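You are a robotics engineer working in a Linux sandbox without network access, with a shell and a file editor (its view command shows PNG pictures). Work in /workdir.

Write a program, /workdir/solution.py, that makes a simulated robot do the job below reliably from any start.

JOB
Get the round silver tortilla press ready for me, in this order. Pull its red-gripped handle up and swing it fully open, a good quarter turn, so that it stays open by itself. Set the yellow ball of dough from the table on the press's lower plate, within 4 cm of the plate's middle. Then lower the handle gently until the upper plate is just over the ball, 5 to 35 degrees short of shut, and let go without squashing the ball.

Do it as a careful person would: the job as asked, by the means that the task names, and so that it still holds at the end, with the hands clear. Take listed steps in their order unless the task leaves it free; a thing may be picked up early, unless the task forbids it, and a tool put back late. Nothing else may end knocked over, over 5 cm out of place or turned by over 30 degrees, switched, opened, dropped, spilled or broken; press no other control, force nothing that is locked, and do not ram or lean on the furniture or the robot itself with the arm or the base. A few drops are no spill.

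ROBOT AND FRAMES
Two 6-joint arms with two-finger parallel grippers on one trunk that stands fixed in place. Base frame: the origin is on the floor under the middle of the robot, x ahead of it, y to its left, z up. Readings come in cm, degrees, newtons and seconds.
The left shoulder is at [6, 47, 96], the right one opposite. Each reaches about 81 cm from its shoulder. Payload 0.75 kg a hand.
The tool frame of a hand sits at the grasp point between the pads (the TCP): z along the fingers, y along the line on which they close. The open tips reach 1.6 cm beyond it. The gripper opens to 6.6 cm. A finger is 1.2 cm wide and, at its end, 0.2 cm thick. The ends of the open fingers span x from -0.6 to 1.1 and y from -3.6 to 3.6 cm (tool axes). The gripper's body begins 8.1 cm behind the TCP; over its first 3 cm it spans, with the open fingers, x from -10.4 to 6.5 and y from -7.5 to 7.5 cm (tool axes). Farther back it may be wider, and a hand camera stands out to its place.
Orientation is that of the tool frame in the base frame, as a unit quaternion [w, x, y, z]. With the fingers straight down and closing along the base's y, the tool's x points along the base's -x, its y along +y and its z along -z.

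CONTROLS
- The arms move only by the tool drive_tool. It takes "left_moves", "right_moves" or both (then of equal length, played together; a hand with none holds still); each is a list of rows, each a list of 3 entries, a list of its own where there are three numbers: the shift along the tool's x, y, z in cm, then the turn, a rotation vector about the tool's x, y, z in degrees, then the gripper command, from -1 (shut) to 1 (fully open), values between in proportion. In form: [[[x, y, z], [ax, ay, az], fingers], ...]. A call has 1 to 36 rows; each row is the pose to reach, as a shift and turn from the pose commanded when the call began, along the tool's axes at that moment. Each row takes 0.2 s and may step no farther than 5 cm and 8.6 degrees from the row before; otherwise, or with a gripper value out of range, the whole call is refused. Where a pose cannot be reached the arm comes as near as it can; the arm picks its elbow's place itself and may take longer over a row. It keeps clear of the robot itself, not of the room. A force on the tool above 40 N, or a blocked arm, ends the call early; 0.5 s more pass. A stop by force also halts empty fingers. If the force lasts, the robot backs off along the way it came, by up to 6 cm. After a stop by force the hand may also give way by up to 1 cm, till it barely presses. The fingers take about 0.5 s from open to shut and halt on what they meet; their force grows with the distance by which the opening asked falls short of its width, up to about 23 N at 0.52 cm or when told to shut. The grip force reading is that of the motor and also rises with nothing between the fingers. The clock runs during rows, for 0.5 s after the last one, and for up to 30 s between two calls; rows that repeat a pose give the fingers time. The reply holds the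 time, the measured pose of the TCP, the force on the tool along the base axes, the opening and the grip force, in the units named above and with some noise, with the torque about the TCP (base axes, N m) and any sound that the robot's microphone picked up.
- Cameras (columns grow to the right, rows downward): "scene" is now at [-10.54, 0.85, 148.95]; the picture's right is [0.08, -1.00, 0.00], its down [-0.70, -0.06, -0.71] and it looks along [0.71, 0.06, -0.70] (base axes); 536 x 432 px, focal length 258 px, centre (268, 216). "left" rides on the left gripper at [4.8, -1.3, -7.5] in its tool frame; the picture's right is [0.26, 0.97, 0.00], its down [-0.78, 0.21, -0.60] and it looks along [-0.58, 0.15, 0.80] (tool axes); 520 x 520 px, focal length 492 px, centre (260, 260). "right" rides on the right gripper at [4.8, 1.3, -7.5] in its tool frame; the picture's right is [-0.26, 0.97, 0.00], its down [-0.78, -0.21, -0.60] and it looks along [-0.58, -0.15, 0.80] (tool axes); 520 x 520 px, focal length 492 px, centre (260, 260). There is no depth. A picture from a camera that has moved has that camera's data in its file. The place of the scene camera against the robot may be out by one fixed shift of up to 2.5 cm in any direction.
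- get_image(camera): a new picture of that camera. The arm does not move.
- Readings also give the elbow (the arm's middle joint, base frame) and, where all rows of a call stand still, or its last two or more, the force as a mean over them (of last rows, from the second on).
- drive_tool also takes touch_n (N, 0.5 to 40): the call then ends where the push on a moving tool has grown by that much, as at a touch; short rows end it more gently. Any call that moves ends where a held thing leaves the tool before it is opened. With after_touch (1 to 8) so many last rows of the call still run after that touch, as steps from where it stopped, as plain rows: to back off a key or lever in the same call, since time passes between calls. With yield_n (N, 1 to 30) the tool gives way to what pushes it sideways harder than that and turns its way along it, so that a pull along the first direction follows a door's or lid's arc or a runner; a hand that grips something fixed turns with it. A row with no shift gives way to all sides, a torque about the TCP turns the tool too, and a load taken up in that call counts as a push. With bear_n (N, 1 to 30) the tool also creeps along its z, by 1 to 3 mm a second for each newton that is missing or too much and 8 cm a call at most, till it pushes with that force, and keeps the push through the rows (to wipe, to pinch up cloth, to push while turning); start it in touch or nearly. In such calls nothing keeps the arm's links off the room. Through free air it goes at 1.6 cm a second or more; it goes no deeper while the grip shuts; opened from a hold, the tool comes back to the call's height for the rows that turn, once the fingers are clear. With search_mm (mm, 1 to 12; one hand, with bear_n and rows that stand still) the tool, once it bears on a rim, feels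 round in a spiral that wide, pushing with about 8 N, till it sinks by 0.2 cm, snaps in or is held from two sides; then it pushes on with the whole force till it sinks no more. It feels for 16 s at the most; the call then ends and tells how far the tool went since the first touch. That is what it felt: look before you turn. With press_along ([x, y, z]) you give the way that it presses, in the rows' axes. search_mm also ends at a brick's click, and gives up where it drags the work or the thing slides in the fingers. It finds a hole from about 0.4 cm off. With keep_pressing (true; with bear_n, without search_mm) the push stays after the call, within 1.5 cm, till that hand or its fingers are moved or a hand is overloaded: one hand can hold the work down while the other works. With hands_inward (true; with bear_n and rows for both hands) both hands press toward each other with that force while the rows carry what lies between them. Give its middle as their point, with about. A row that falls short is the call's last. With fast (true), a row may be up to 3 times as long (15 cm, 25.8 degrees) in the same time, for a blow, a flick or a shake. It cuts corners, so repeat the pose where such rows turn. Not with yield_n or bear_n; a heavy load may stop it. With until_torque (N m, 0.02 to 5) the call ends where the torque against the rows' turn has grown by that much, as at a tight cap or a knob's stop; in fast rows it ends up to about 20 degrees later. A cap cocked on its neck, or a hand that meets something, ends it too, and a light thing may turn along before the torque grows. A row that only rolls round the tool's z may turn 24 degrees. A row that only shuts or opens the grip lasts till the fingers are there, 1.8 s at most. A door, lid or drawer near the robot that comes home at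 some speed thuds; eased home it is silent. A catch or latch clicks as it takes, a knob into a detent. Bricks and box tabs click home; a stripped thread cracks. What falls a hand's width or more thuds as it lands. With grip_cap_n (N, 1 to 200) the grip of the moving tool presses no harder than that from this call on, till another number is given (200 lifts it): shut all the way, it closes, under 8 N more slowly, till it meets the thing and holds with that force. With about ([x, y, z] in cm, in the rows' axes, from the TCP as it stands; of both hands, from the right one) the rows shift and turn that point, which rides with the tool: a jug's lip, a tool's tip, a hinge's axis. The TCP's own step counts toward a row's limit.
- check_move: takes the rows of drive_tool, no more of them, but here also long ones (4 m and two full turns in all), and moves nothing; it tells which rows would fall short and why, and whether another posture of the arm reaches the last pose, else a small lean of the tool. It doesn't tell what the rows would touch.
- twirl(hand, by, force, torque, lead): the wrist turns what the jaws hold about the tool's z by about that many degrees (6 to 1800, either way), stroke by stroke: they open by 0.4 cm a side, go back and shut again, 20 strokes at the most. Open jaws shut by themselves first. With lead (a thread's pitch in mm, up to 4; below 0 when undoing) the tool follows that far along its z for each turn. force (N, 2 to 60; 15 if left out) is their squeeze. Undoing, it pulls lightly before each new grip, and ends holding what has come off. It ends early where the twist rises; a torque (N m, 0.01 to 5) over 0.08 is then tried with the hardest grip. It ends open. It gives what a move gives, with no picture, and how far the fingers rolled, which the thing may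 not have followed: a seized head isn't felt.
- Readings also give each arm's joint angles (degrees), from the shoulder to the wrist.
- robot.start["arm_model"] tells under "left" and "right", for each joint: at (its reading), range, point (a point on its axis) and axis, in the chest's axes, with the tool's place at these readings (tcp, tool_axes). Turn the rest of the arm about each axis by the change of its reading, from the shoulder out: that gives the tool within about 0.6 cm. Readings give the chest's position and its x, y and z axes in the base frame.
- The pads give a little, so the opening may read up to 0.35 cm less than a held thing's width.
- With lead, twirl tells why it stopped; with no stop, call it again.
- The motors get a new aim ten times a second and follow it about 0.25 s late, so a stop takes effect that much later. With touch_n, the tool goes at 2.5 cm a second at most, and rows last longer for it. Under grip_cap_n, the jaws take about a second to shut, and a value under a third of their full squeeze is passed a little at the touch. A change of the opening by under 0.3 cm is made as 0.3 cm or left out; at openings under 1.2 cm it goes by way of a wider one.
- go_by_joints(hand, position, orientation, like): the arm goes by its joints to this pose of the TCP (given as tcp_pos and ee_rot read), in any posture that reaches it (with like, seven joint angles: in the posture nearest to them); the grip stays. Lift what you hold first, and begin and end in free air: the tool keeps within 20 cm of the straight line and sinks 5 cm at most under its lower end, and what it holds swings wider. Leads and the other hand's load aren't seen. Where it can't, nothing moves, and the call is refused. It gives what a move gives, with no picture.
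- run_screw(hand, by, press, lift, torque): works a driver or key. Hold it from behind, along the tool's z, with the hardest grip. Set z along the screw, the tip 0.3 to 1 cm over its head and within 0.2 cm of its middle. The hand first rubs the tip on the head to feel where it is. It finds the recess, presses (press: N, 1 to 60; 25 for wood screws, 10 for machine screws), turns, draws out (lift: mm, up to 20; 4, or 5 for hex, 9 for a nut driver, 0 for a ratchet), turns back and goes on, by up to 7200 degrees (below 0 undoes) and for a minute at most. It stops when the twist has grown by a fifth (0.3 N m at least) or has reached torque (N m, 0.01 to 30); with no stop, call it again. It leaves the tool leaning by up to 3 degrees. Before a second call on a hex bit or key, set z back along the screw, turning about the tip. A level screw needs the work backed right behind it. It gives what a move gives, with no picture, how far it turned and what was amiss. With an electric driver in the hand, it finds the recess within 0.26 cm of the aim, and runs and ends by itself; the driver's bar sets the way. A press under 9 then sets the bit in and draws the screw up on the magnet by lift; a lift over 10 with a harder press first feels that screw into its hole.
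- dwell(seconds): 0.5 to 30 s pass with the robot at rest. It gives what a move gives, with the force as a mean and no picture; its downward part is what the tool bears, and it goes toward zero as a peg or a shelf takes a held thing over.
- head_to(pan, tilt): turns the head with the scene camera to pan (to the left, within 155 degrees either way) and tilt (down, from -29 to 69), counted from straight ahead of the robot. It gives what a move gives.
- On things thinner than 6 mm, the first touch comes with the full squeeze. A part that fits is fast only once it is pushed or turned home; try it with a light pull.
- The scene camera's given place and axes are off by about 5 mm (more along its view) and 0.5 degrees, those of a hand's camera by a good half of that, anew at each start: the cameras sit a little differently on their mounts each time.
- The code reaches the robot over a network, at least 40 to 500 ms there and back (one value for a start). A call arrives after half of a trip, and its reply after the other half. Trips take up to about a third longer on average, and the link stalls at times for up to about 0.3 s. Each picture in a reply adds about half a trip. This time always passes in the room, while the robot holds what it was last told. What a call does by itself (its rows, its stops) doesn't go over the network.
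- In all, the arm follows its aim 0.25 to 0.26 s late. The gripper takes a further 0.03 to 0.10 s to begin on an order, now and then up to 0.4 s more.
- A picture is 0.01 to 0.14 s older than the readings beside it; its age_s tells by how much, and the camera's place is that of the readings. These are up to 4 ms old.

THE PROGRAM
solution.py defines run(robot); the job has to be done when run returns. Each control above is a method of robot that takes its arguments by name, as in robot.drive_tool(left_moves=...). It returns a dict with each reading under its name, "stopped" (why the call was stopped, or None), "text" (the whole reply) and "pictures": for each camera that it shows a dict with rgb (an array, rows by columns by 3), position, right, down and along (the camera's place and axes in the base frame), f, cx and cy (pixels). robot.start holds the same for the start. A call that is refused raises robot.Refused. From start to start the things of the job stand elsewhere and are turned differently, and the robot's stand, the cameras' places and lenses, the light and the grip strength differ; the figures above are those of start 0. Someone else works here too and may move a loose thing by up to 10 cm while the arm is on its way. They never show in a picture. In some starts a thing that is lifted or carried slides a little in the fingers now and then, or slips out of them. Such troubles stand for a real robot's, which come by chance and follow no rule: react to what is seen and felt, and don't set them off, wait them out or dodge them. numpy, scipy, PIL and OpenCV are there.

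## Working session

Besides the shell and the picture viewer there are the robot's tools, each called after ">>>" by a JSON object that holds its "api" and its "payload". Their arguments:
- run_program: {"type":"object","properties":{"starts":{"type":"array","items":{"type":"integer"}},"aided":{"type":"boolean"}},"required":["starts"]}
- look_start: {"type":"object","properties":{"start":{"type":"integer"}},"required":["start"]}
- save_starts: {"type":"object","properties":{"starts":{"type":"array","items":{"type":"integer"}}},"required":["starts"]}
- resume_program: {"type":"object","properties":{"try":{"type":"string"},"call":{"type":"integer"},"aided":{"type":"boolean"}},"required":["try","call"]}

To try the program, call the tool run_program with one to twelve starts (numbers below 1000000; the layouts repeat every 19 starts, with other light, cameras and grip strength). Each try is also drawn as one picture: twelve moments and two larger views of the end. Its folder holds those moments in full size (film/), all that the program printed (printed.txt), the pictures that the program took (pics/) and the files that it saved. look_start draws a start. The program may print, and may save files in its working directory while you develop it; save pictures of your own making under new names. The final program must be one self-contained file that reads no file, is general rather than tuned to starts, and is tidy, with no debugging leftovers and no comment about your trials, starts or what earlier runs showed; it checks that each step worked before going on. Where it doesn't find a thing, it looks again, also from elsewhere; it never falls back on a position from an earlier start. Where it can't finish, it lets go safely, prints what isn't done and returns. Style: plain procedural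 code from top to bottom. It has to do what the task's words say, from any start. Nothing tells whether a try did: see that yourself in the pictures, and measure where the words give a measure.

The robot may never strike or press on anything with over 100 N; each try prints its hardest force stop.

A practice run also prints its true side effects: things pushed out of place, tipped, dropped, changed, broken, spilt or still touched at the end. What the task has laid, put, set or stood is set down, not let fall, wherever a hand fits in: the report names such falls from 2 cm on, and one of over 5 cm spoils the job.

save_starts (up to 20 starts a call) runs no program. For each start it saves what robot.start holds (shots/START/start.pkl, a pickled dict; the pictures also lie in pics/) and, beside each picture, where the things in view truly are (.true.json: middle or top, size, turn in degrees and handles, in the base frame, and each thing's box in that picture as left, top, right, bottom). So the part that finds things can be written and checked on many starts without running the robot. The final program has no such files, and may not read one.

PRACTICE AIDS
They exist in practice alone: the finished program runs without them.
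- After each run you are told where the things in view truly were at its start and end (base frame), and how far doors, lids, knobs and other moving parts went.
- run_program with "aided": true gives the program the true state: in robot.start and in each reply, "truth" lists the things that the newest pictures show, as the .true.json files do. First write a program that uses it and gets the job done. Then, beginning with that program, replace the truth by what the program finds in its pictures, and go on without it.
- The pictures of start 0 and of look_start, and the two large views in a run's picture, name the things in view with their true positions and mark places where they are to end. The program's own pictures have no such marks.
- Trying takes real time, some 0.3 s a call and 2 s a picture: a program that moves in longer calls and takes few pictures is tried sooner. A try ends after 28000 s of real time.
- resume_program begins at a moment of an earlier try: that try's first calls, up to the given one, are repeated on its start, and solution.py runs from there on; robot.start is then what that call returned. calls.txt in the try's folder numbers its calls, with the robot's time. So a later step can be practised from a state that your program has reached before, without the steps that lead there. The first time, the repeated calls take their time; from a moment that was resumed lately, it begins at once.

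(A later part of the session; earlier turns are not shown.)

```bash
cd /workdir/dev && cat build.sh && wc -l p*.py && cat p1_base.py p3_plan.py
```

```text
#!/bin/bash
cd /workdir/dev
cat p1_base.py p2_vision.py p3_plan.py p4_move.py p5_steps.py > vis.py
if [ "$1" = final ]; then cp vis.py ../solution.py; else cat vis.py devtail.py > ../solution.py; fi
python3 -m py_compile ../solution.py && wc -l vis.py
  226 p1_base.py
  315 p2_vision.py
  159 p3_plan.py
  176 p4_move.py
  292 p5_steps.py
   31 pk.py
 1199 total
"""Open the tortilla press, set the dough ball on its plate and lower the handle onto it.

Lengths are in cm and angles in degrees. The scene camera gives the rough places and checks
each step; the hand cameras guide the last centimetres of each grasp.
"""
import itertools
from contextlib import suppress
from types import SimpleNamespace

import cv2
import numpy as np
from scipy.ndimage import map_coordinates
from scipy.optimize import least_squares
from scipy.spatial.transform import Rotation

# The press in its own frame: origin on the table under the plate's middle, x along the hinge,
# y toward the handle. The parts of the lever are given as they lie when it is shut.
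TABLE_Z = 76.0
BASE = np.array([[-8.5, -12.8, 0.0], [8.5, 12.4, 1.1]])
PLATE_RADIUS = 8.5
PLATE_Z = 2.8
LID_Z = 4.2
PIVOT = np.array([0.0, -10.3, 4.0])
GRIP = np.array([0.0, 16.0, 7.3])
GRIP_SLOPE = 9.5
GRIP_LENGTH = 9.0
GRIP_RADIUS = 1.28
FULLY_OPEN = 105.0
UPRIGHT = 83.0  # from about 10 degrees below this, the lever falls shut by its weight
ON_BALL = 17.0

# The ball has a flat top and bottom and is widest at its middle.
BALL_RADIUS = 2.35
BALL_END_RADIUS = 1.77
BALL_HALF_HEIGHT = 1.6

# The robot. SIDE is the sign of an arm's y, and BODY holds balls (x, y, z, radius) that cover
# an open hand in its tool frame.
SIDE = {"left": 1, "right": -1}
UPPER_ARM = np.hypot(6.0, 30.0)
UPPER_ARM_BEND = np.arctan2(6.0, 30.0)
FOREARM = 30.0
HAND_LENGTH = 19.97
JAW_SPAN = 6.6
BODY = np.array(
    [(0, y * 3.4, 1.2, 0.5) for y in (-1, 1)]
    + [(0, y * 4.0, -1.5, 1.3) for y in (-1, 1)]
    + [(x * 1.2, y * 4.7, -5.0, 1.5) for x in (-1, 1) for y in (-1, 1)]
    + [(0, y, -9.0, 2.4) for y in (-6, -3, 0, 3, 6)]
    + [(4.8, y, -8.5, 2.0) for y in (-1.0, 1.0)]
    + [(x, 0, -11.5, 2.6) for x in (-5.0, -9.2)]
    + [(0, 0, z, 3.5) for z in (-13, -17, -20)])
DOWN = np.diag([-1.0, 1.0, -1.0])

# Where a thing lies in the tool frame while the hand camera looks at it, and once it is held.
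GRIP_LOOKS = np.array([[-4.0, 0.0, 10.0], [-0.5, 0.0, 4.5]])
GRIP_HELD = np.array([0.0, 0.0, -1.0])
BALL_LOOKS = np.array([[-5.0, 0.0, 12.0], [-1.0, 0.0, 5.5], [0.3, 0.0, 2.4]])
BALL_HELD = np.array([0.3, 0.0, 0.8])
TABLE_LOOK = np.array([-12.0, -2.5, 30.0])

GRIP_SQUEEZE = 10.0
BALL_SQUEEZE = 4.0
HOVER = 1.5
RETREAT = 7.0
SAG = np.array([0.1, 0.0, 0.7])
HEAD_VIEWS = [(0, 52), (-14, 46), (14, 58), (-25, 60), (0, 36), (28, 48), (0, 68)]
SEARCH_SPOTS = [(0, -19, 0), (0, -34, 0), (0, -2, 0), (-10, -20, 0), (10, -26, 0), (0, 12, 0)]


class NotDone(Exception):
    """A step that could not be finished."""


# ---------------------------------------------------------------- geometry

def turn(axis, degrees):
    """Rotation matrices about one axis, for an angle or an array of angles."""
    angle = np.radians(np.asarray(degrees, float))
    i = "xyz".index(axis)
    j, k = (i + 1) % 3, (i + 2) % 3
    rot = np.zeros(angle.shape + (3, 3))
    rot[..., i, i] = 1.0
    rot[..., j, j] = rot[..., k, k] = np.cos(angle)
    rot[..., k, j] = np.sin(angle)
    rot[..., j, k] = -np.sin(angle)
    return rot


def rotate(rot, vector):
    return (rot @ np.asarray(vector, float)[..., None])[..., 0]


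def inverse(rot):
    return np.swapaxes(rot, -1, -2)


def norm(vector):
    return np.linalg.norm(vector, axis=-1)


def as_vector(rot):
    return Rotation.from_matrix(rot).as_rotvec(degrees=True)


def as_matrix(vector):
    return Rotation.from_rotvec(vector, degrees=True).as_matrix()


def ring(radius, z, count=32):
    angle = np.linspace(0, 2 * np.pi, count, endpoint=False)
    return np.c_[radius * np.cos(angle), radius * np.sin(angle), np.full(count, z)]


def swung(points, angle):
    """Points of the lever, in the press's frame, when it is opened by this angle."""
    return PIVOT + rotate(turn("x", angle), np.asarray(points) - PIVOT)


def from_press(press, points):
    return press.origin + rotate(turn("z", press.yaw), points)


def to_press(press, points):
    return (points - press.origin) @ turn("z", press.yaw)


def grip_axes(press, angle):
    """The grip's axes in the base frame; y runs along it to its free end."""
    return turn("z", press.yaw) @ turn("x", np.asarray(angle) + GRIP_SLOPE)


# ---------------------------------------------------------------- the arm as a model

def shoulder(hand):
    return np.array([6.0, 47.0 * SIDE[hand], 96.0])


def forward(hand, joints):
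    """The tool's place and axes for six joint angles."""
    pan, lift, bend, roll, pitch, spin = np.moveaxis(joints, -1, 0)
    sign = -SIDE[hand]
    upper = turn("z", sign * pan) @ turn("y", lift)
    fore = upper @ turn("y", bend)
    rot = fore @ turn("z", sign * roll) @ turn("y", pitch) @ turn("z", sign * spin)
    wrist = shoulder(hand) + upper @ [6.0, 0.0, 30.0] + FOREARM * fore[..., 2]
    return wrist + HAND_LENGTH * rot[..., 2], rot


def posture(hand, pos, rot):
    """Joint angles for a tool pose, with the wrist's and the elbow's places."""
    wrist = pos - HAND_LENGTH * rot[..., 2]
    x, y, z = np.moveaxis(wrist - shoulder(hand), -1, 0)
    span = np.clip(np.sqrt(x * x + y * y + z * z), 5.0, UPPER_ARM + FOREARM - 1e-3)
    pan, slope = np.degrees(np.arctan2(y, x)), np.arctan2(np.hypot(x, y), z)
    at_shoulder = np.arccos((UPPER_ARM ** 2 + span ** 2 - FOREARM ** 2) / (2 * UPPER_ARM * span))
    at_wrist = np.arccos((FOREARM ** 2 + span ** 2 - UPPER_ARM ** 2) / (2 * FOREARM * span))
    lift = np.degrees(slope - at_shoulder - UPPER_ARM_BEND)
    fore_slope = np.degrees(slope + at_wrist)
    fore = turn("z", pan) @ turn("y", fore_slope)
    rest = inverse(fore) @ rot
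    roll = np.degrees(np.arctan2(rest[..., 1, 2], rest[..., 0, 2]))
    pitch = np.degrees(np.arccos(np.clip(rest[..., 2, 2], -1, 1)))
    spin = np.degrees(np.arctan2(rest[..., 2, 1], -rest[..., 2, 0]))
    sign = -SIDE[hand]
    joints = np.stack([sign * pan, lift, fore_slope - lift, sign * roll, pitch, sign * spin], -1)
    return joints, wrist, wrist - FOREARM * fore[..., 2]


def ease(hand, pos, rot):
    """How easily the arm follows a path (last axis), in cm or the like; below 0 it can't."""
    joints, wrist, _ = posture(hand, pos, rot)
    _, lift, bend, roll, pitch, spin = np.moveaxis(joints, -1, 0)
    margins = [(59.7 - norm(wrist - shoulder(hand))) / 1.8, (69 - lift) / 2.5, (165 - bend) / 4,
               (pitch - 12) / 4, (124 - pitch) / 3, (170 - abs(roll)) / 6, (170 - abs(spin)) / 6]
    jump = abs(np.diff(joints, axis=-2)).max(axis=(-1, -2), initial=0)
    return np.where(jump > 100, -9.0, np.min(margins, axis=(0, -1)))


def box_distance(points, low, high):
    return norm(np.maximum(np.maximum(np.asarray(low) - points, points - np.asarray(high)), 0))


def disc_distance(points, low, high):
    outside = np.maximum(norm(points[..., :2]) - PLATE_RADIUS, 0)
    return np.hypot(outside, np.maximum(np.maximum(low - points[..., 2], points[..., 2] - high), 0))


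def press_distance(local, angle):
    """Distance of points in the press's frame from the press without its handle."""
    lever = (local - PIVOT) @ turn("x", angle) + PIVOT
    return np.min([box_distance(local, *BASE), disc_distance(local, 0, PLATE_Z),
                   box_distance(local, [-4.2, -11.8, 0], [4.2, -8.8, 7.0]),
                   disc_distance(lever, PLATE_Z, LID_Z + 0.2),
                   box_distance(lever, [-2.2, -11.0, 4.0], [2.2, 6.0, 5.6])], axis=0)


def clearance(hand, pos, rot, press, angle, purpose):
    """Free space round hand and forearm at each pose.

    At the "handle" the fingers may be at the handle, and at the "ball" their tips may be near the
    table. To "carry" adds the ball. On "travel" the hand also keeps above what stands behind the press.
    """
    _, wrist, elbow = posture(hand, pos, rot)
    body = np.vstack([BODY, [*BALL_HELD, BALL_RADIUS]]) if purpose == "carry" else BODY
    forearm = wrist[..., None, :] + np.linspace(0.2, 1, 5)[:, None] * (elbow - wrist)[..., None, :]
    points = np.concatenate([pos[..., None, :] + body[:, :3] @ inverse(rot), forearm], axis=-2)
    radii = np.r_[body[:, 3], np.full(5, 3.5)]
    local = to_press(press, points)
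    gaps = [local[..., 2], press_distance(local, angle), box_distance(points, [-50, -80, 0], [18, 80, 84])]
    if purpose != "handle":
        along = ((local - PIVOT) @ turn("x", angle) + PIVOT - GRIP) @ turn("x", GRIP_SLOPE)
        gaps.append(box_distance(along, [0, -10, 0], [0, GRIP_LENGTH / 2, 0]) - GRIP_RADIUS)
    if purpose == "travel":
        behind = points - press.origin
        gaps.append(box_distance(behind, [15, -99, 0], [99, 99, 11]))
        gaps.append(box_distance(behind, [27, -99, 0], [99, 99, 45]))
    gaps = np.array(gaps) - radii
    if purpose == "ball":
        gaps[0, ..., :4] += 3.0
        gaps[1, ..., :4] = 2 * gaps[1, ..., :4] + 0.8
    if purpose == "carry":
        gaps[:2, ..., [0, 1, len(BODY)]] += 1.0
    return gaps.min(axis=(0, -1))


# ---------------------------------------------------------------- planning

def line(start, end, step, degrees=6.0):
    """Poses on the straight way from one pose to another, without the first."""
    twist = as_vector(start[1].T @ end[1])
    count = int(max(norm(end[0] - start[0]) / step, norm(twist) / degrees)) + 1
    shares = np.linspace(0, 1, count + 1)[1:]
    return start[0] + np.outer(shares, end[0] - start[0]), start[1] @ as_matrix(np.outer(shares, twist))


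def spaced(pos, rot, step, degrees=6.0):
    """Poses picked from a fine path so that no step is much longer than given."""
    turned = norm(as_vector(inverse(rot[:-1]) @ rot[1:]))
    way = np.r_[0, np.cumsum(np.maximum(norm(np.diff(pos, axis=0)) / step, turned / degrees))]
    shares = np.linspace(0, 1, int(way[-1]) + 4)[1:]
    shares = shares - 0.04 * np.sin(2 * np.pi * shares)
    picks = np.minimum(np.searchsorted(way, shares * way[-1]), len(way) - 1)
    return pos[picks], rot[picks]


def plan_travel(hand, start, goal, press):
    """Poses from one pose to another, joint by joint, round whatever is in the way; or None."""
    rng = np.random.default_rng(0)
    first, last = posture(hand, *start)[0], posture(hand, *goal)[0]
    vias = [(first + last) / 2]
    for spread in (0.3, 0.6, 1.0):
        vias += list(vias[0] + spread * rng.normal(size=(50, 6)) * [25, 25, 25, 25, 25, 15])
    vias = np.clip(vias, [-30, -60, 30, -170, 14, -170], [90, 66, 160, 170, 122, 170])

    def paths(vias, count):
        s = np.linspace(0, 1, count)[:, None]
        bulge = vias[:, None] - (first + last) / 2
        return forward(hand, first + s * (last - first) + 4 * s * (1 - s) * bulge)

    pos, rot = paths(vias, 25)
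    free = clearance(hand, pos, rot, press, press.angle, "travel")
    wanted = np.minimum.reduce([np.full(free.shape, 6.0), free[:, :1] + 0.3 * norm(pos - pos[:, :1]),
                                free[:, -1:] + 0.3 * norm(pos - pos[:, -1:])])
    lack = (wanted - free).max(axis=1)
    outside = np.maximum(np.max(-pos[..., 1] * SIDE[hand], axis=1) - 25, 0)
    best = np.argmin(30 * (lack + outside) + norm(np.diff(pos, axis=1)).sum(axis=1))
    if lack[best] > 3:
        return None
    pos, rot = paths(vias[best:best + 1], 600)
    return spaced(pos[0], rot[0], 2.8)


def on_grip(press, hold, angles):
    """Tool poses that hold the grip at these angles of the lever.

    A hold is (swing round the grip, lean along it, roll, place along it, drift). The drift is swing
    that is added on the way up, with the grip turning between the fingers; it lengthens the reach.
    """
    swing, lean, roll, along, drift = np.moveaxis(np.asarray(hold, float)[..., None], -2, 0)
    angles = np.atleast_1d(angles)
    axes = grip_axes(press, angles)
    swing = swing + drift * np.clip((angles - 20) / (UPRIGHT - 20), 0, 1)
    rot = axes @ turn("y", -swing) @ turn("x", -lean) @ DOWN @ turn("z", roll + 90)
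    middle = from_press(press, swung(GRIP, angles))
    return middle + along[..., None] * axes[..., 1] - rotate(rot, GRIP_HELD), rot


def lever_angle(press, hold, pos):
    """The lever's angle when a hand that holds it is at this place."""
    angles = np.arange(-10, 120, 0.25)
    return angles[np.argmin(norm(on_grip(press, hold, angles)[0] - pos))]


def plan_stroke(hand, press, end, marks):
    """The merit of the hold that takes the lever to this angle with most to spare, and that hold or None.

    marks are (hold, bonus) pairs that favour or shun the holds like them. All holds are from the side,
    with one finger under the grip.
    """
    lowering = end < press.angle
    holds = np.array(list(itertools.product(np.arange(30, 91, 7.5), np.arange(-25, 16, 5), (0, 180),
                                            (-2.7, -1.3, 0, 1.5), (0, 20, 40, 55, 70, 85))))
    if lowering:
        holds = holds[(holds[:, 0] >= 45) & (holds[:, 3] <= 0)]
    stroke = np.linspace(press.angle, end, 12)
    angles = np.r_[stroke[0], stroke[0], stroke, stroke[-1]]
    backs = np.vstack([GRIP_LOOKS, np.zeros((len(stroke), 3)), [0, 0, RETREAT]])
    pos, rot = on_grip(press, holds, angles)
    pos = pos - rotate(rot, backs)
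    spare = ease(hand, pos, rot)
    fit = spare > 0
    if fit.any():
        free = [clearance(hand, pos[fit, i], rot[fit, i], press, angle, "handle") for i, angle in enumerate(angles)]
        spare[fit] = np.minimum(spare[fit], np.min(free, axis=0) - 1.4)
    liking = ((0.012 if lowering else 0.003) * holds[:, 0] - 0.01 * abs(holds[:, 1])
              - 0.07 * abs(holds[:, 3]) - 0.01 * holds[:, 4] * np.maximum(45 / holds[:, 0], 1) ** 2)
    for hold, bonus in marks:
        liking += bonus * (norm((holds - hold) / [16, 11, 90, 3, 60]) < 1)
    merit = np.where(spare > 0, np.minimum(spare, 2.0) + liking, -np.inf)
    return merit.max(), tuple(holds[np.argmax(merit)]) if np.any(spare > 0) else None


def plan_carry(press, ball, grasp, place):
    """A way for the held ball, level, to over a place: round the open lever, low, and inside the table's edge.

    Gives its merit and the tool's places and axes, or None. The way has five corners (x, y, z, turn).
    """
    begin, end = (np.r_[to_press(press, spot + [0, 0, HOVER]), 0] for spot in (ball, place))
    blend = np.maximum(1 - abs(np.linspace(0, 4, 33)[:, None] - np.arange(5)), 0)
    corners = np.linspace(begin, end, 5)
    if begin[1] < PIVOT[1] < end[1]:
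        squared = -10 - np.degrees(np.arctan2(grasp[1, 2], grasp[0, 2]))
        corners[1:4, :3] = [(begin[0] - 4, min(begin[1], -27), begin[2]), (-12, -23, end[2]), (-12, -4, end[2])]
        corners[2:, 3] = squared

    def ways(tries):
        way = blend @ tries.reshape(-1, 5, 4)
        rot = turn("z", way[..., 3]) @ grasp
        return way, from_press(press, way[..., :3]) - rotate(rot, BALL_HELD), rot

    def merit(tries, _):
        way, pos, rot = ways(tries)
        tight = np.maximum(1.6 - clearance("right", pos, rot, press, press.angle, "carry"), 0)
        strained = np.maximum(1.3 - ease("right", pos, rot), 0)
        drop = way[..., 2] + press.origin[2] - rest_height(press, from_press(press, way[..., :3]))
        risk = 0.015 + 0.0015 * drop ** 2 + 0.03 * np.maximum(-way[..., 0] - 11.5, 0) ** 2
        steps = norm(np.diff(way, axis=1) * [1, 1, 1, 0.2])
        return -(tight ** 2).max(axis=1) - 0.1 * (tight ** 2).sum(axis=1) - strained - (risk[:, 1:] * steps).sum(axis=1)

    freedom = np.diag(np.r_[0, 0, 0, 0, 3, 3, 0.3, 10, 1, 3, 1, 10, 1, 2, 1, 10, 0, 0, 0, 10])
    best, score = refine(merit, corners.ravel(), np.geomspace(1.0, 0.1, 12), freedom)
    _, (pos,), (rot,) = ways(best)
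    spare = min(ease("right", pos, rot), clearance("right", pos, rot, press, press.angle, "carry").min() - 0.3)
    return (score, pos, rot) if spare > 0 else None


def plan_pick(press, ball, place):
    """The merit of the best grasp of the ball by which it can be set at a place, and the tool's axes or None."""
    tilt, heading, roll = np.array(list(itertools.product((12, 24, 35, 46), range(0, 360, 15), (0, 180)))).T
    rot = turn("z", heading) @ turn("y", -tilt) @ DOWN @ turn("z", roll)
    backs = np.vstack([BALL_LOOKS, BALL_HELD])
    rots = np.broadcast_to(rot[:, None], (len(rot), len(backs), 3, 3))
    pos = ball - rotate(rots, backs)
    spare = np.minimum(ease("right", pos, rots), clearance("right", pos, rots, press, press.angle, "ball").min(axis=1))
    liking = np.minimum(spare - 2.0, 0) + 0.3 * np.cos(np.radians(heading)) - 0.005 * abs(tilt - 26)
    best = (-np.inf, None)
    for kind in itertools.product(set(tilt), set(roll)):
        i = np.argmax(np.where((tilt == kind[0]) & (roll == kind[1]), liking, -np.inf))
        carry = plan_carry(press, ball, rot[i], place) if spare[i] > 0 and liking[i] > best[0] else None
        if carry and liking[i] + carry[0] > best[0]:
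            best = (liking[i] + carry[0], rot[i])
    return best


def plan_look(press, spot):
    """A pose of the right hand from which its camera has a free view of the table round a spot."""
    tilt, heading = np.array(list(itertools.product(range(0, 41, 10), range(-60, 91, 15)))).T
    rot = turn("z", heading) @ turn("y", -tilt) @ DOWN
    pos = spot - rotate(rot, TABLE_LOOK)
    sight = to_press(press, np.linspace(pos, spot, 10)[:-2])
    spare = np.min([ease("right", pos[:, None], rot[:, None]), press_distance(sight, press.angle).min(axis=0) - 1,
                    clearance("right", pos, rot, press, press.angle, "travel") - 3], axis=0)
    best = np.argmax(np.minimum(spare, 3) - 0.02 * tilt - 0.01 * abs(heading))
    return pos[best], rot[best]
```

```bash
cd /workdir/dev && cat p4_move.py p5_steps.py
```

```text
# ---------------------------------------------------------------- moving

def tool_pose(rig, hand):
    w, x, y, z = rig.reading[hand + "_ee_rot"]
    return np.array(rig.reading[hand + "_tcp_pos"], float), Rotation.from_quat([x, y, z, w]).as_matrix()


def opening(rig, hand):
    return rig.reading[hand + "_gripper_width"]


def drive(rig, hand, pos, rot, jaws=None, **options):
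    """Play one row for each pose. Tells whether the arm got through all of them."""
    jaws = np.broadcast_to(rig.jaws[hand] if jaws is None else jaws, len(pos))
    for first in range(0, len(pos), 22):
        part = slice(first, first + 22)
        here, axes = rig.aim[hand]
        rows = [[shift.tolist(), twist.tolist(), float(jaw)] for shift, twist, jaw
                in zip((pos[part] - here) @ axes, as_vector(axes.T @ rot[part]), jaws[part])]
        try:
            rig.reading = rig.robot.drive_tool(**{hand + "_moves": rows}, **options)
        except rig.robot.Refused:
            return False
        rig.jaws[hand] = rows[-1][2]
        if rig.reading["stopped"] or "out of reach" in rig.reading["text"]:
            rig.aim[hand] = tool_pose(rig, hand)
            return False
        rig.aim[hand] = pos[part][-1], rot[part][-1]
    return True


def set_jaws(rig, hand, jaws, **options):
    """Move the fingers through these commands, one a row, while the hand stands still."""
    pos, rot = rig.aim[hand]
    return drive(rig, hand, np.tile(pos, (len(jaws), 1)), np.tile(rot, (len(jaws), 1, 1)), jaws, **options)


def lead(rig, hand):
    """By how much the command is ahead of the soft arm: a shift and a turn."""
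    (pos, rot), (aim_pos, aim_rot) = tool_pose(rig, hand), rig.aim[hand]
    shift, twist = aim_pos - pos, as_vector(aim_rot @ rot.T)
    return shift / max(norm(shift) / 3.0, 1.0), as_matrix(twist / max(norm(twist) / 4.0, 1.0))


def glide(rig, hand, pos, rot, step=1.0):
    """Go straight to a pose, keeping the command's lead so that the hand itself gets there."""
    shift, twist = lead(rig, hand)
    return drive(rig, hand, *line(rig.aim[hand], (pos + shift, twist @ rot), step))


def settle(rig, hand, pos, rot, within=0.25, step=1.0):
    """Go straight to a pose and make up for what the arm falls short. Tells whether it is there."""
    for _ in range(4):
        if norm(pos - tool_pose(rig, hand)[0]) < within or not glide(rig, hand, pos, rot, step):
            break
    return norm(pos - tool_pose(rig, hand)[0]) < within + 0.6


def back_off(rig, hand, distance=RETREAT):
    pos, rot = tool_pose(rig, hand)
    return glide(rig, hand, pos - distance * rot[:, 2], rot)


def follow(rig, hand, pos, rot):
    """Play a path, and take it up again where joint friction has set off a stop. Tells whether it got through."""
    holding = opening(rig, hand)
    for _ in range(3):
        if drive(rig, hand, pos, rot):
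            return True
        here, axes = tool_pose(rig, hand)
        done = np.argmin(norm(pos - here) + norm(as_vector(axes.T @ rot)) / 10)
        if opening(rig, hand) < holding - 0.7 or norm(pos[done] - here) > 3:
            break
        join = line((here, axes), (pos[done], rot[done]), 0.7, 3.0)
        pos, rot = np.concatenate([join[0], pos[done + 1:]]), np.concatenate([join[1], rot[done + 1:]])
    return False


def travel(rig, hand, pos, rot, press):
    """Go to a pose through free air. Tells whether the hand is there."""
    for _ in range(3):
        way = plan_travel(hand, rig.aim[hand], (pos + SAG, rot), press)
        if way is None:
            break
        if drive(rig, hand, *way):
            return True
        here, axes = tool_pose(rig, hand)
        glide(rig, hand, here + [0, 0, 3], axes)
    return False


def park(rig, hand):
    """Bring a hand to rest at the robot's side, out of the scene camera's view of the table."""
    rest = np.array([29.0, 45.0 * SIDE[hand], 110.0])
    if norm(tool_pose(rig, hand)[0] - rest) < 8:
        return
    unseen = SimpleNamespace(origin=np.array([45.0, 0.0, TABLE_Z]), yaw=0.0, angle=0.0)
    for _ in range(2):
        if travel(rig, hand, rest, DOWN, press_for(rig, hand) if rig.press else unseen):
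            return
        back_off(rig, hand)
    raise NotDone(f"the {hand} arm can't get clear")


# ---------------------------------------------------------------- looking

def as_arrays(pic):
    return dict(pic, **{key: np.array(pic[key], float) for key in ("position", "right", "down", "along")})


def picture(rig, camera):
    return as_arrays(rig.robot.get_image(camera=camera)["pictures"][camera])


def hand_picture(rig, hand):
    """A picture from a hand's camera, with the camera's place put right, and the mask of the fingers."""
    pic, (pos, rot) = picture(rig, hand), tool_pose(rig, hand)
    pic["position"] += rot @ rig.camera_error[hand]
    return pic, finger_mask(pic, pos, rot, opening(rig, hand))


def moved(press, shift):
    return SimpleNamespace(origin=press.origin + shift, yaw=press.yaw, angle=press.angle)


def press_for(rig, hand):
    """The press where this arm's readings place it, which is some cm from where the scene camera does."""
    return moved(rig.press, rig.shift[hand])


def survey(rig):
    """Get both arms out of the way and find the press, turning the head as needed. Gives the picture."""
    for hand in SIDE:
        park(rig, hand)
    for view in HEAD_VIEWS:
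        if view != rig.view:
            rig.reading, rig.view = rig.robot.head_to(pan=view[0], tilt=view[1]), view
        pic = picture(rig, "scene")
        press = find_press(pic, rig.press)
        if press is not None:
            if rig.press is None or norm(press.origin - rig.press.origin) > 2.5:
                rig.shift, rig.sighted = {hand: np.zeros(3) for hand in SIDE}, set()
            rig.press = press
            return pic
    raise NotDone("the press can't be found")


def search_ball(rig):
    """Look over the table with the right hand's camera. Gives the ball in the press's frame."""
    press = press_for(rig, "right")
    for spot in SEARCH_SPOTS:
        if not travel(rig, "right", *plan_look(press, from_press(press, spot)), press):
            continue
        pic, hidden = hand_picture(rig, "right")
        seen = find_press(shrunk(pic, 4), press, 0.25, 4.0)
        seen = seen if seen and norm(seen.origin - press.origin) < 6 else press
        ball = find_ball(pic, seen, hidden)
        if ball is not None and locate_ball(pic, hidden, ball, 1.0) is not None:
            return to_press(seen, ball)
    raise NotDone("the ball can't be found")


def grip_middle(press):
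    return from_press(press, swung(GRIP, press.angle))


def see_grip(rig, hand, press, doubt):
    """The grip's middle as a hand's camera sees it, or None."""
    found = locate_grip(*hand_picture(rig, hand), grip_middle(press), grip_axes(press, press.angle), doubt)
    return found and found[0]


def see_ball(rig, expected, doubt):
    return locate_ball(*hand_picture(rig, "right"), expected, doubt)


# ---------------------------------------------------------------- the handle

def choose_hold(rig, end, marks):
    """The best (hand, hold) for taking the lever to an angle, or None.

    A shut lever is rather lifted by the left arm: the right one would have to begin at full stretch,
    where the friction of its joints reads as a large force.
    """
    plans = []
    for hand in SIDE:
        known = [(hold, bonus) for arm, hold, bonus in marks if arm == hand]
        merit, hold = plan_stroke(hand, press_for(rig, hand), end, known)
        if hold is not None:
            plans.append((merit + (hand == "left" and rig.press.angle < 45), hand, hold))
    return max(plans)[1:] if plans else None


def sight_grip(rig, end):
    """Bring a hand before the grip and find the grip with its camera, till plan and view agree.

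    Gives the (hand, hold) that is set for a stroke to this angle, or None if the hand doesn't see the grip.
    """
    marks = list(rig.failed)
    for tries in range(5):
        choice = choose_hold(rig, end, marks)
        hand, hold = choice or choose_hold(rig, rig.press.angle, marks) or (None, None)
        if hand is None:
            break
        park(rig, "left" if hand == "right" else "right")
        press = press_for(rig, hand)
        (pos,), (rot,) = on_grip(press, hold, press.angle)
        there = travel(rig, hand, pos - rot @ GRIP_LOOKS[0], rot, press)
        middle = see_grip(rig, hand, press, 3.0) if there else None
        if middle is None:
            rig.failed.append((hand, hold, -1.5))
            return None
        rig.sighted.add(hand)
        for arm in {hand} | (set(SIDE) - rig.sighted):
            rig.shift[arm] = middle - grip_middle(rig.press)
        if choice and (norm(middle - grip_middle(press)) < 1.2 or tries > 2):
            return choice
        marks = rig.failed + [(hand, hold, 0.5)]
    raise NotDone("neither hand can move the handle that far")


def holds_grip(rig, hand):
    return 1.5 < opening(rig, hand) < 3.2


def let_go(rig, hand):
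    """Take the strain off the arm, open the fingers and draw them back."""
    pos, rot = tool_pose(rig, hand)
    drive(rig, hand, *line(rig.aim[hand], (pos + SAG, rot), 0.5))
    widths = np.linspace(opening(rig, hand), JAW_SPAN, 5)[1:].clip(0, JAW_SPAN)
    set_jaws(rig, hand, np.r_[2 * widths / JAW_SPAN - 1, 1, 1])
    back_off(rig, hand)


def take_grip(rig, hand, hold):
    """Shut a hand round the grip that it has sighted.

    Gives the press as the hand finds it from close by, or None with the hand open and drawn back.
    """
    press = press_for(rig, hand)
    (pos,), (rot,) = on_grip(press, hold, press.angle)
    there = settle(rig, hand, pos - rot @ GRIP_LOOKS[1], rot, 0.5)
    middle = see_grip(rig, hand, press, 1.0) if there else None
    if middle is not None:
        rig.shift[hand] = middle - grip_middle(rig.press)
        press = press_for(rig, hand)
        (pos,), (rot,) = on_grip(press, hold, press.angle)
        if settle(rig, hand, pos, rot, 0.3):
            set_jaws(rig, hand, [0.5, 0.1, -0.2, -1, -1, -1], grip_cap_n=GRIP_SQUEEZE)
            if holds_grip(rig, hand):
                return press
    rig.failed.append((hand, hold, -1.5))
    let_go(rig, hand)
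    return None


def swing(rig, hand, press, hold, end, pace):
    """Move the held lever along its arc by so many degrees a row. Tells whether it got to the end."""
    angles = np.linspace(press.angle, end, int(abs(end - press.angle) / pace) + 2)
    pos, rot = on_grip(press, hold, angles)
    fade = np.clip(1 - abs(angles - press.angle) / 30, 0, 1)[:, None]
    pos = pos + SAG + fade * (rig.aim[hand][0] - pos[0] - SAG)
    rot = as_matrix(fade * as_vector(rig.aim[hand][1] @ rot[0].T)) @ rot
    through = follow(rig, hand, pos[1:], rot[1:])
    press.angle = end if through else lever_angle(press, hold, tool_pose(rig, hand)[0])
    return through and holds_grip(rig, hand)


def rest_lever(rig, hand, press, hold):
    """Lower the held lever till the ball bears it, and draw the hand back. Tells whether that went well.

    For the last part the fingers open and the grip lies on the lower one, so that nothing can push
    it down. The hand camera shows when it parts from that finger.
    """
    if not swing(rig, hand, press, hold, 44.0, 2.0):
        return False
    pos, rot = tool_pose(rig, hand)
    angle = lever_angle(press, hold, pos)
    press = moved(press, pos - on_grip(press, hold, angle)[0][0])
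    up = np.sign(rot[2, 1])
    offset = np.array([0, up * (JAW_SPAN / 2 - GRIP_RADIUS), 0])
    shares = np.r_[0, 0, 0, np.linspace(0, 1, 10)]
    widths = np.where(shares > 0, np.interp(shares, [0, 1], [opening(rig, hand), JAW_SPAN]), 0)
    pos, rot = on_grip(press, hold, angle - 6 * shares)
    drive(rig, hand, pos + SAG + rotate(rot, np.outer(shares, offset)), rot, 2 * widths / JAW_SPAN - 1)
    rig.jaws[hand], heights = 1.0, []
    for press.angle in np.arange(angle - 6, 4, -3):
        (pos,), (rot,) = on_grip(press, hold, press.angle)
        if press.angle < angle - 7:
            follow(rig, hand, *line(rig.aim[hand], (pos + SAG + rot @ offset, rot), 0.3))
        middle = see_grip(rig, hand, press, 1.0)
        if middle is None:
            if press.angle < ON_BALL - 2:
                break
            continue
        pos, rot = tool_pose(rig, hand)
        axis = grip_axes(press, press.angle)[:, 1]
        _, across, ahead = (middle + axis * ((pos - middle) @ axis) - pos) @ rot
        heights.append(up * across)
        print("ride", round(press.angle, 1), round(up * across + abs(offset[1]), 2), round(ahead, 2), round((pos - middle) @ axis, 2))
        if heights[-1] > min(heights[-4:]) + (0.7 if press.angle < ON_BALL + 8 else 1.8):
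            break
        offset[2] += np.clip(0.4 * (ahead - GRIP_HELD[2]), -0.5, 0.5)
    back_off(rig, hand)
    rig.press.angle = ON_BALL
    return True


def move_lever(rig, end):
    """Make one stroke of the lever to an angle. Where that fails, let go of it where it rests."""
    choice = sight_grip(rig, end)
    press = choice and take_grip(rig, *choice)
    if not press:
        return
    (hand, hold), start = choice, press.angle
    if end == ON_BALL and rest_lever(rig, hand, press, hold):
        return
    if end == ON_BALL or not swing(rig, hand, press, hold, end, 2.0):
        rig.failed.append((hand, hold, -1.5))
        if holds_grip(rig, hand) and press.angle < UPRIGHT - 5:
            swing(rig, hand, press, hold, min(start + 1, UPRIGHT), 2.0)
    rig.press.angle = press.angle
    let_go(rig, hand)


def open_press(rig):
    """Stand the lever up, then take it anew and swing it to its stop: no one hold reaches all the way."""
    for tries in range(10):
        survey(rig)
        if rig.press.angle > FULLY_OPEN - (3 if tries < 4 else 6):
            return
        move_lever(rig, UPRIGHT if rig.press.angle < UPRIGHT - 15 else FULLY_OPEN)
    raise NotDone("the press doesn't stay fully open")


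def lower_lever(rig):
    rig.failed = []
    for _ in range(8):
        move_lever(rig, UPRIGHT if rig.press.angle > UPRIGHT + 12 else ON_BALL)
        survey(rig)
        if rig.press.angle < 5:
            raise NotDone("the press has shut too far")
        if rig.press.angle < 35:
            return
    raise NotDone("the handle isn't low enough")


# ---------------------------------------------------------------- the ball

def holds_ball(rig):
    return 3.6 < opening(rig, "right") < 5.4


def ball_in_hand(rig):
    """Where the held ball lies in the tool frame, or None if the fingers are empty."""
    if not holds_ball(rig):
        return None
    pos, rot = tool_pose(rig, "right")
    found = see_ball(rig, pos + rot @ BALL_HELD, 1.0)
    return BALL_HELD if found is None else (found - pos) @ rot


def take_ball(rig, press, ball, rot):
    """Close the right hand softly on the ball.

    Gives where it lies in the tool frame, or None with the hand open and drawn back.
    """
    if not travel(rig, "right", ball - rot @ BALL_LOOKS[0], rot, press):
        return None
    for doubt, offset in zip((5.0, 2.0, 1.0), [*BALL_LOOKS[1:], BALL_HELD]):
        ball = see_ball(rig, ball, doubt)
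        if ball is None or not settle(rig, "right", ball - rot @ offset, rot, 0.25):
            back_off(rig, "right", 4)
            return None
    set_jaws(rig, "right", [-1] * 10, grip_cap_n=BALL_SQUEEZE)
    held = ball_in_hand(rig)
    if held is None or norm(held - BALL_HELD) > 1.0:
        let_go(rig, "right")
        return None
    return held


def set_ball_down(rig, place, rot):
    """Lower the held ball till its middle is at this place, and open. Tells whether it lies there."""
    for height, within, step in ((1.3, 0.4, 1.0), (0.5, 0.2, 0.3)):
        held = ball_in_hand(rig)
        if held is not None:
            settle(rig, "right", place + [0, 0, height] - rot @ held, rot, within, step)
    if not holds_ball(rig):
        back_off(rig, "right", 4)
    set_jaws(rig, "right", [0.6, 0.8, 1, 1, 1])
    back_off(rig, "right")
    found = see_ball(rig, place, 2.0)
    return found is not None and norm(found[:2] - place[:2]) < 1.8


def move_ball(rig, press, ball, place, rot):
    """Pick the ball up and set it down with its middle at this place. Tells whether it lies there."""
    held = take_ball(rig, press, ball, rot)
    if held is None:
        return False
    pos, axes = tool_pose(rig, "right")
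    miss = pos + axes @ held - ball
    print("miss", miss.round(2), "held", held.round(2))
    offset = miss * ([0.6, 0.6, 0.85] if norm(miss[:2]) < 4.5 else [0, 0, 0.85])
    press, place, ball = moved(press, offset), place + offset, ball + miss
    _, way, axes = plan_carry(press, ball, rot, place)
    if way is None:
        let_go(rig, "right")
        return False
    corners = [rig.aim["right"], *zip(way + SAG, axes)]
    parts = [line(a, b, 0.1, 0.3) for a, b in zip(corners, corners[1:])]
    if follow(rig, "right", *spaced(*map(np.concatenate, zip(*parts)), 1.8)):
        return set_ball_down(rig, place, axes[-1])
    pos, axes = tool_pose(rig, "right")
    below = pos + axes @ held
    set_ball_down(rig, np.r_[below[:2], rest_height(press, below)], axes)
    return False


def load_press(rig):
    middle = np.array([0, 0, PLATE_Z + BALL_HALF_HEIGHT])
    placed = False
    for tries in range(12):
        ball = find_ball(survey(rig), rig.press)
        ball = None if ball is None else to_press(rig.press, ball)
        if rig.press.angle < UPRIGHT:
            raise NotDone("the press has fallen shut")
        if placed if ball is None else norm(ball[:2]) < 2.8:
            return
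        if ball is None or tries % 3 == 2:
            ball = search_ball(rig)
        press = press_for(rig, "right")
        place = middle
        merit, rot = plan_pick(press, from_press(press, ball), from_press(press, place))
        print("merit", round(merit, 1))
        clearing = np.array([np.clip(ball[0], -3, 3), PIVOT[1] - 21, BALL_HALF_HEIGHT])
        if merit < 2.0 and norm(clearing - ball) > 5:
            other_merit, other = plan_pick(press, from_press(press, ball), from_press(press, clearing))
            if other_merit > merit + 1:
                place, merit, rot = clearing, other_merit, other
        if merit <= -9:
            raise NotDone("the ball is out of reach")
        placed = move_ball(rig, press, from_press(press, ball), from_press(press, place), rot) and place is middle
    raise NotDone("the ball isn't on the plate")


# ---------------------------------------------------------------- the job

def run(robot):
    rig = SimpleNamespace(robot=robot, reading=robot.start, view=None, press=None, shift={}, sighted=set(),
                          failed=[], aim={}, jaws={}, camera_error={})
    for hand in SIDE:
        rig.aim[hand], rig.jaws[hand] = tool_pose(rig, hand), 1.0
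        rig.camera_error[hand] = camera_error(as_arrays(robot.start["pictures"][hand]), *tool_pose(rig, hand),
                                              hand, opening(rig, hand))
    steps = [("open the press", open_press), ("set the ball on the plate", load_press),
             ("lower the handle", lower_lever)]
    for number, (_, step) in enumerate(steps):
        try:
            step(rig)
        except (NotDone, robot.Refused) as problem:
            print(f"Not done: {', '.join(name for name, _ in steps[number:])}. Reason: {problem}.")
            for hand in SIDE:
                with suppress(NotDone):
                    park(rig, hand)
            return
    print(f"Done: the ball is on the plate and the handle rests {rig.press.angle:.0f} degrees short of shut.")
```

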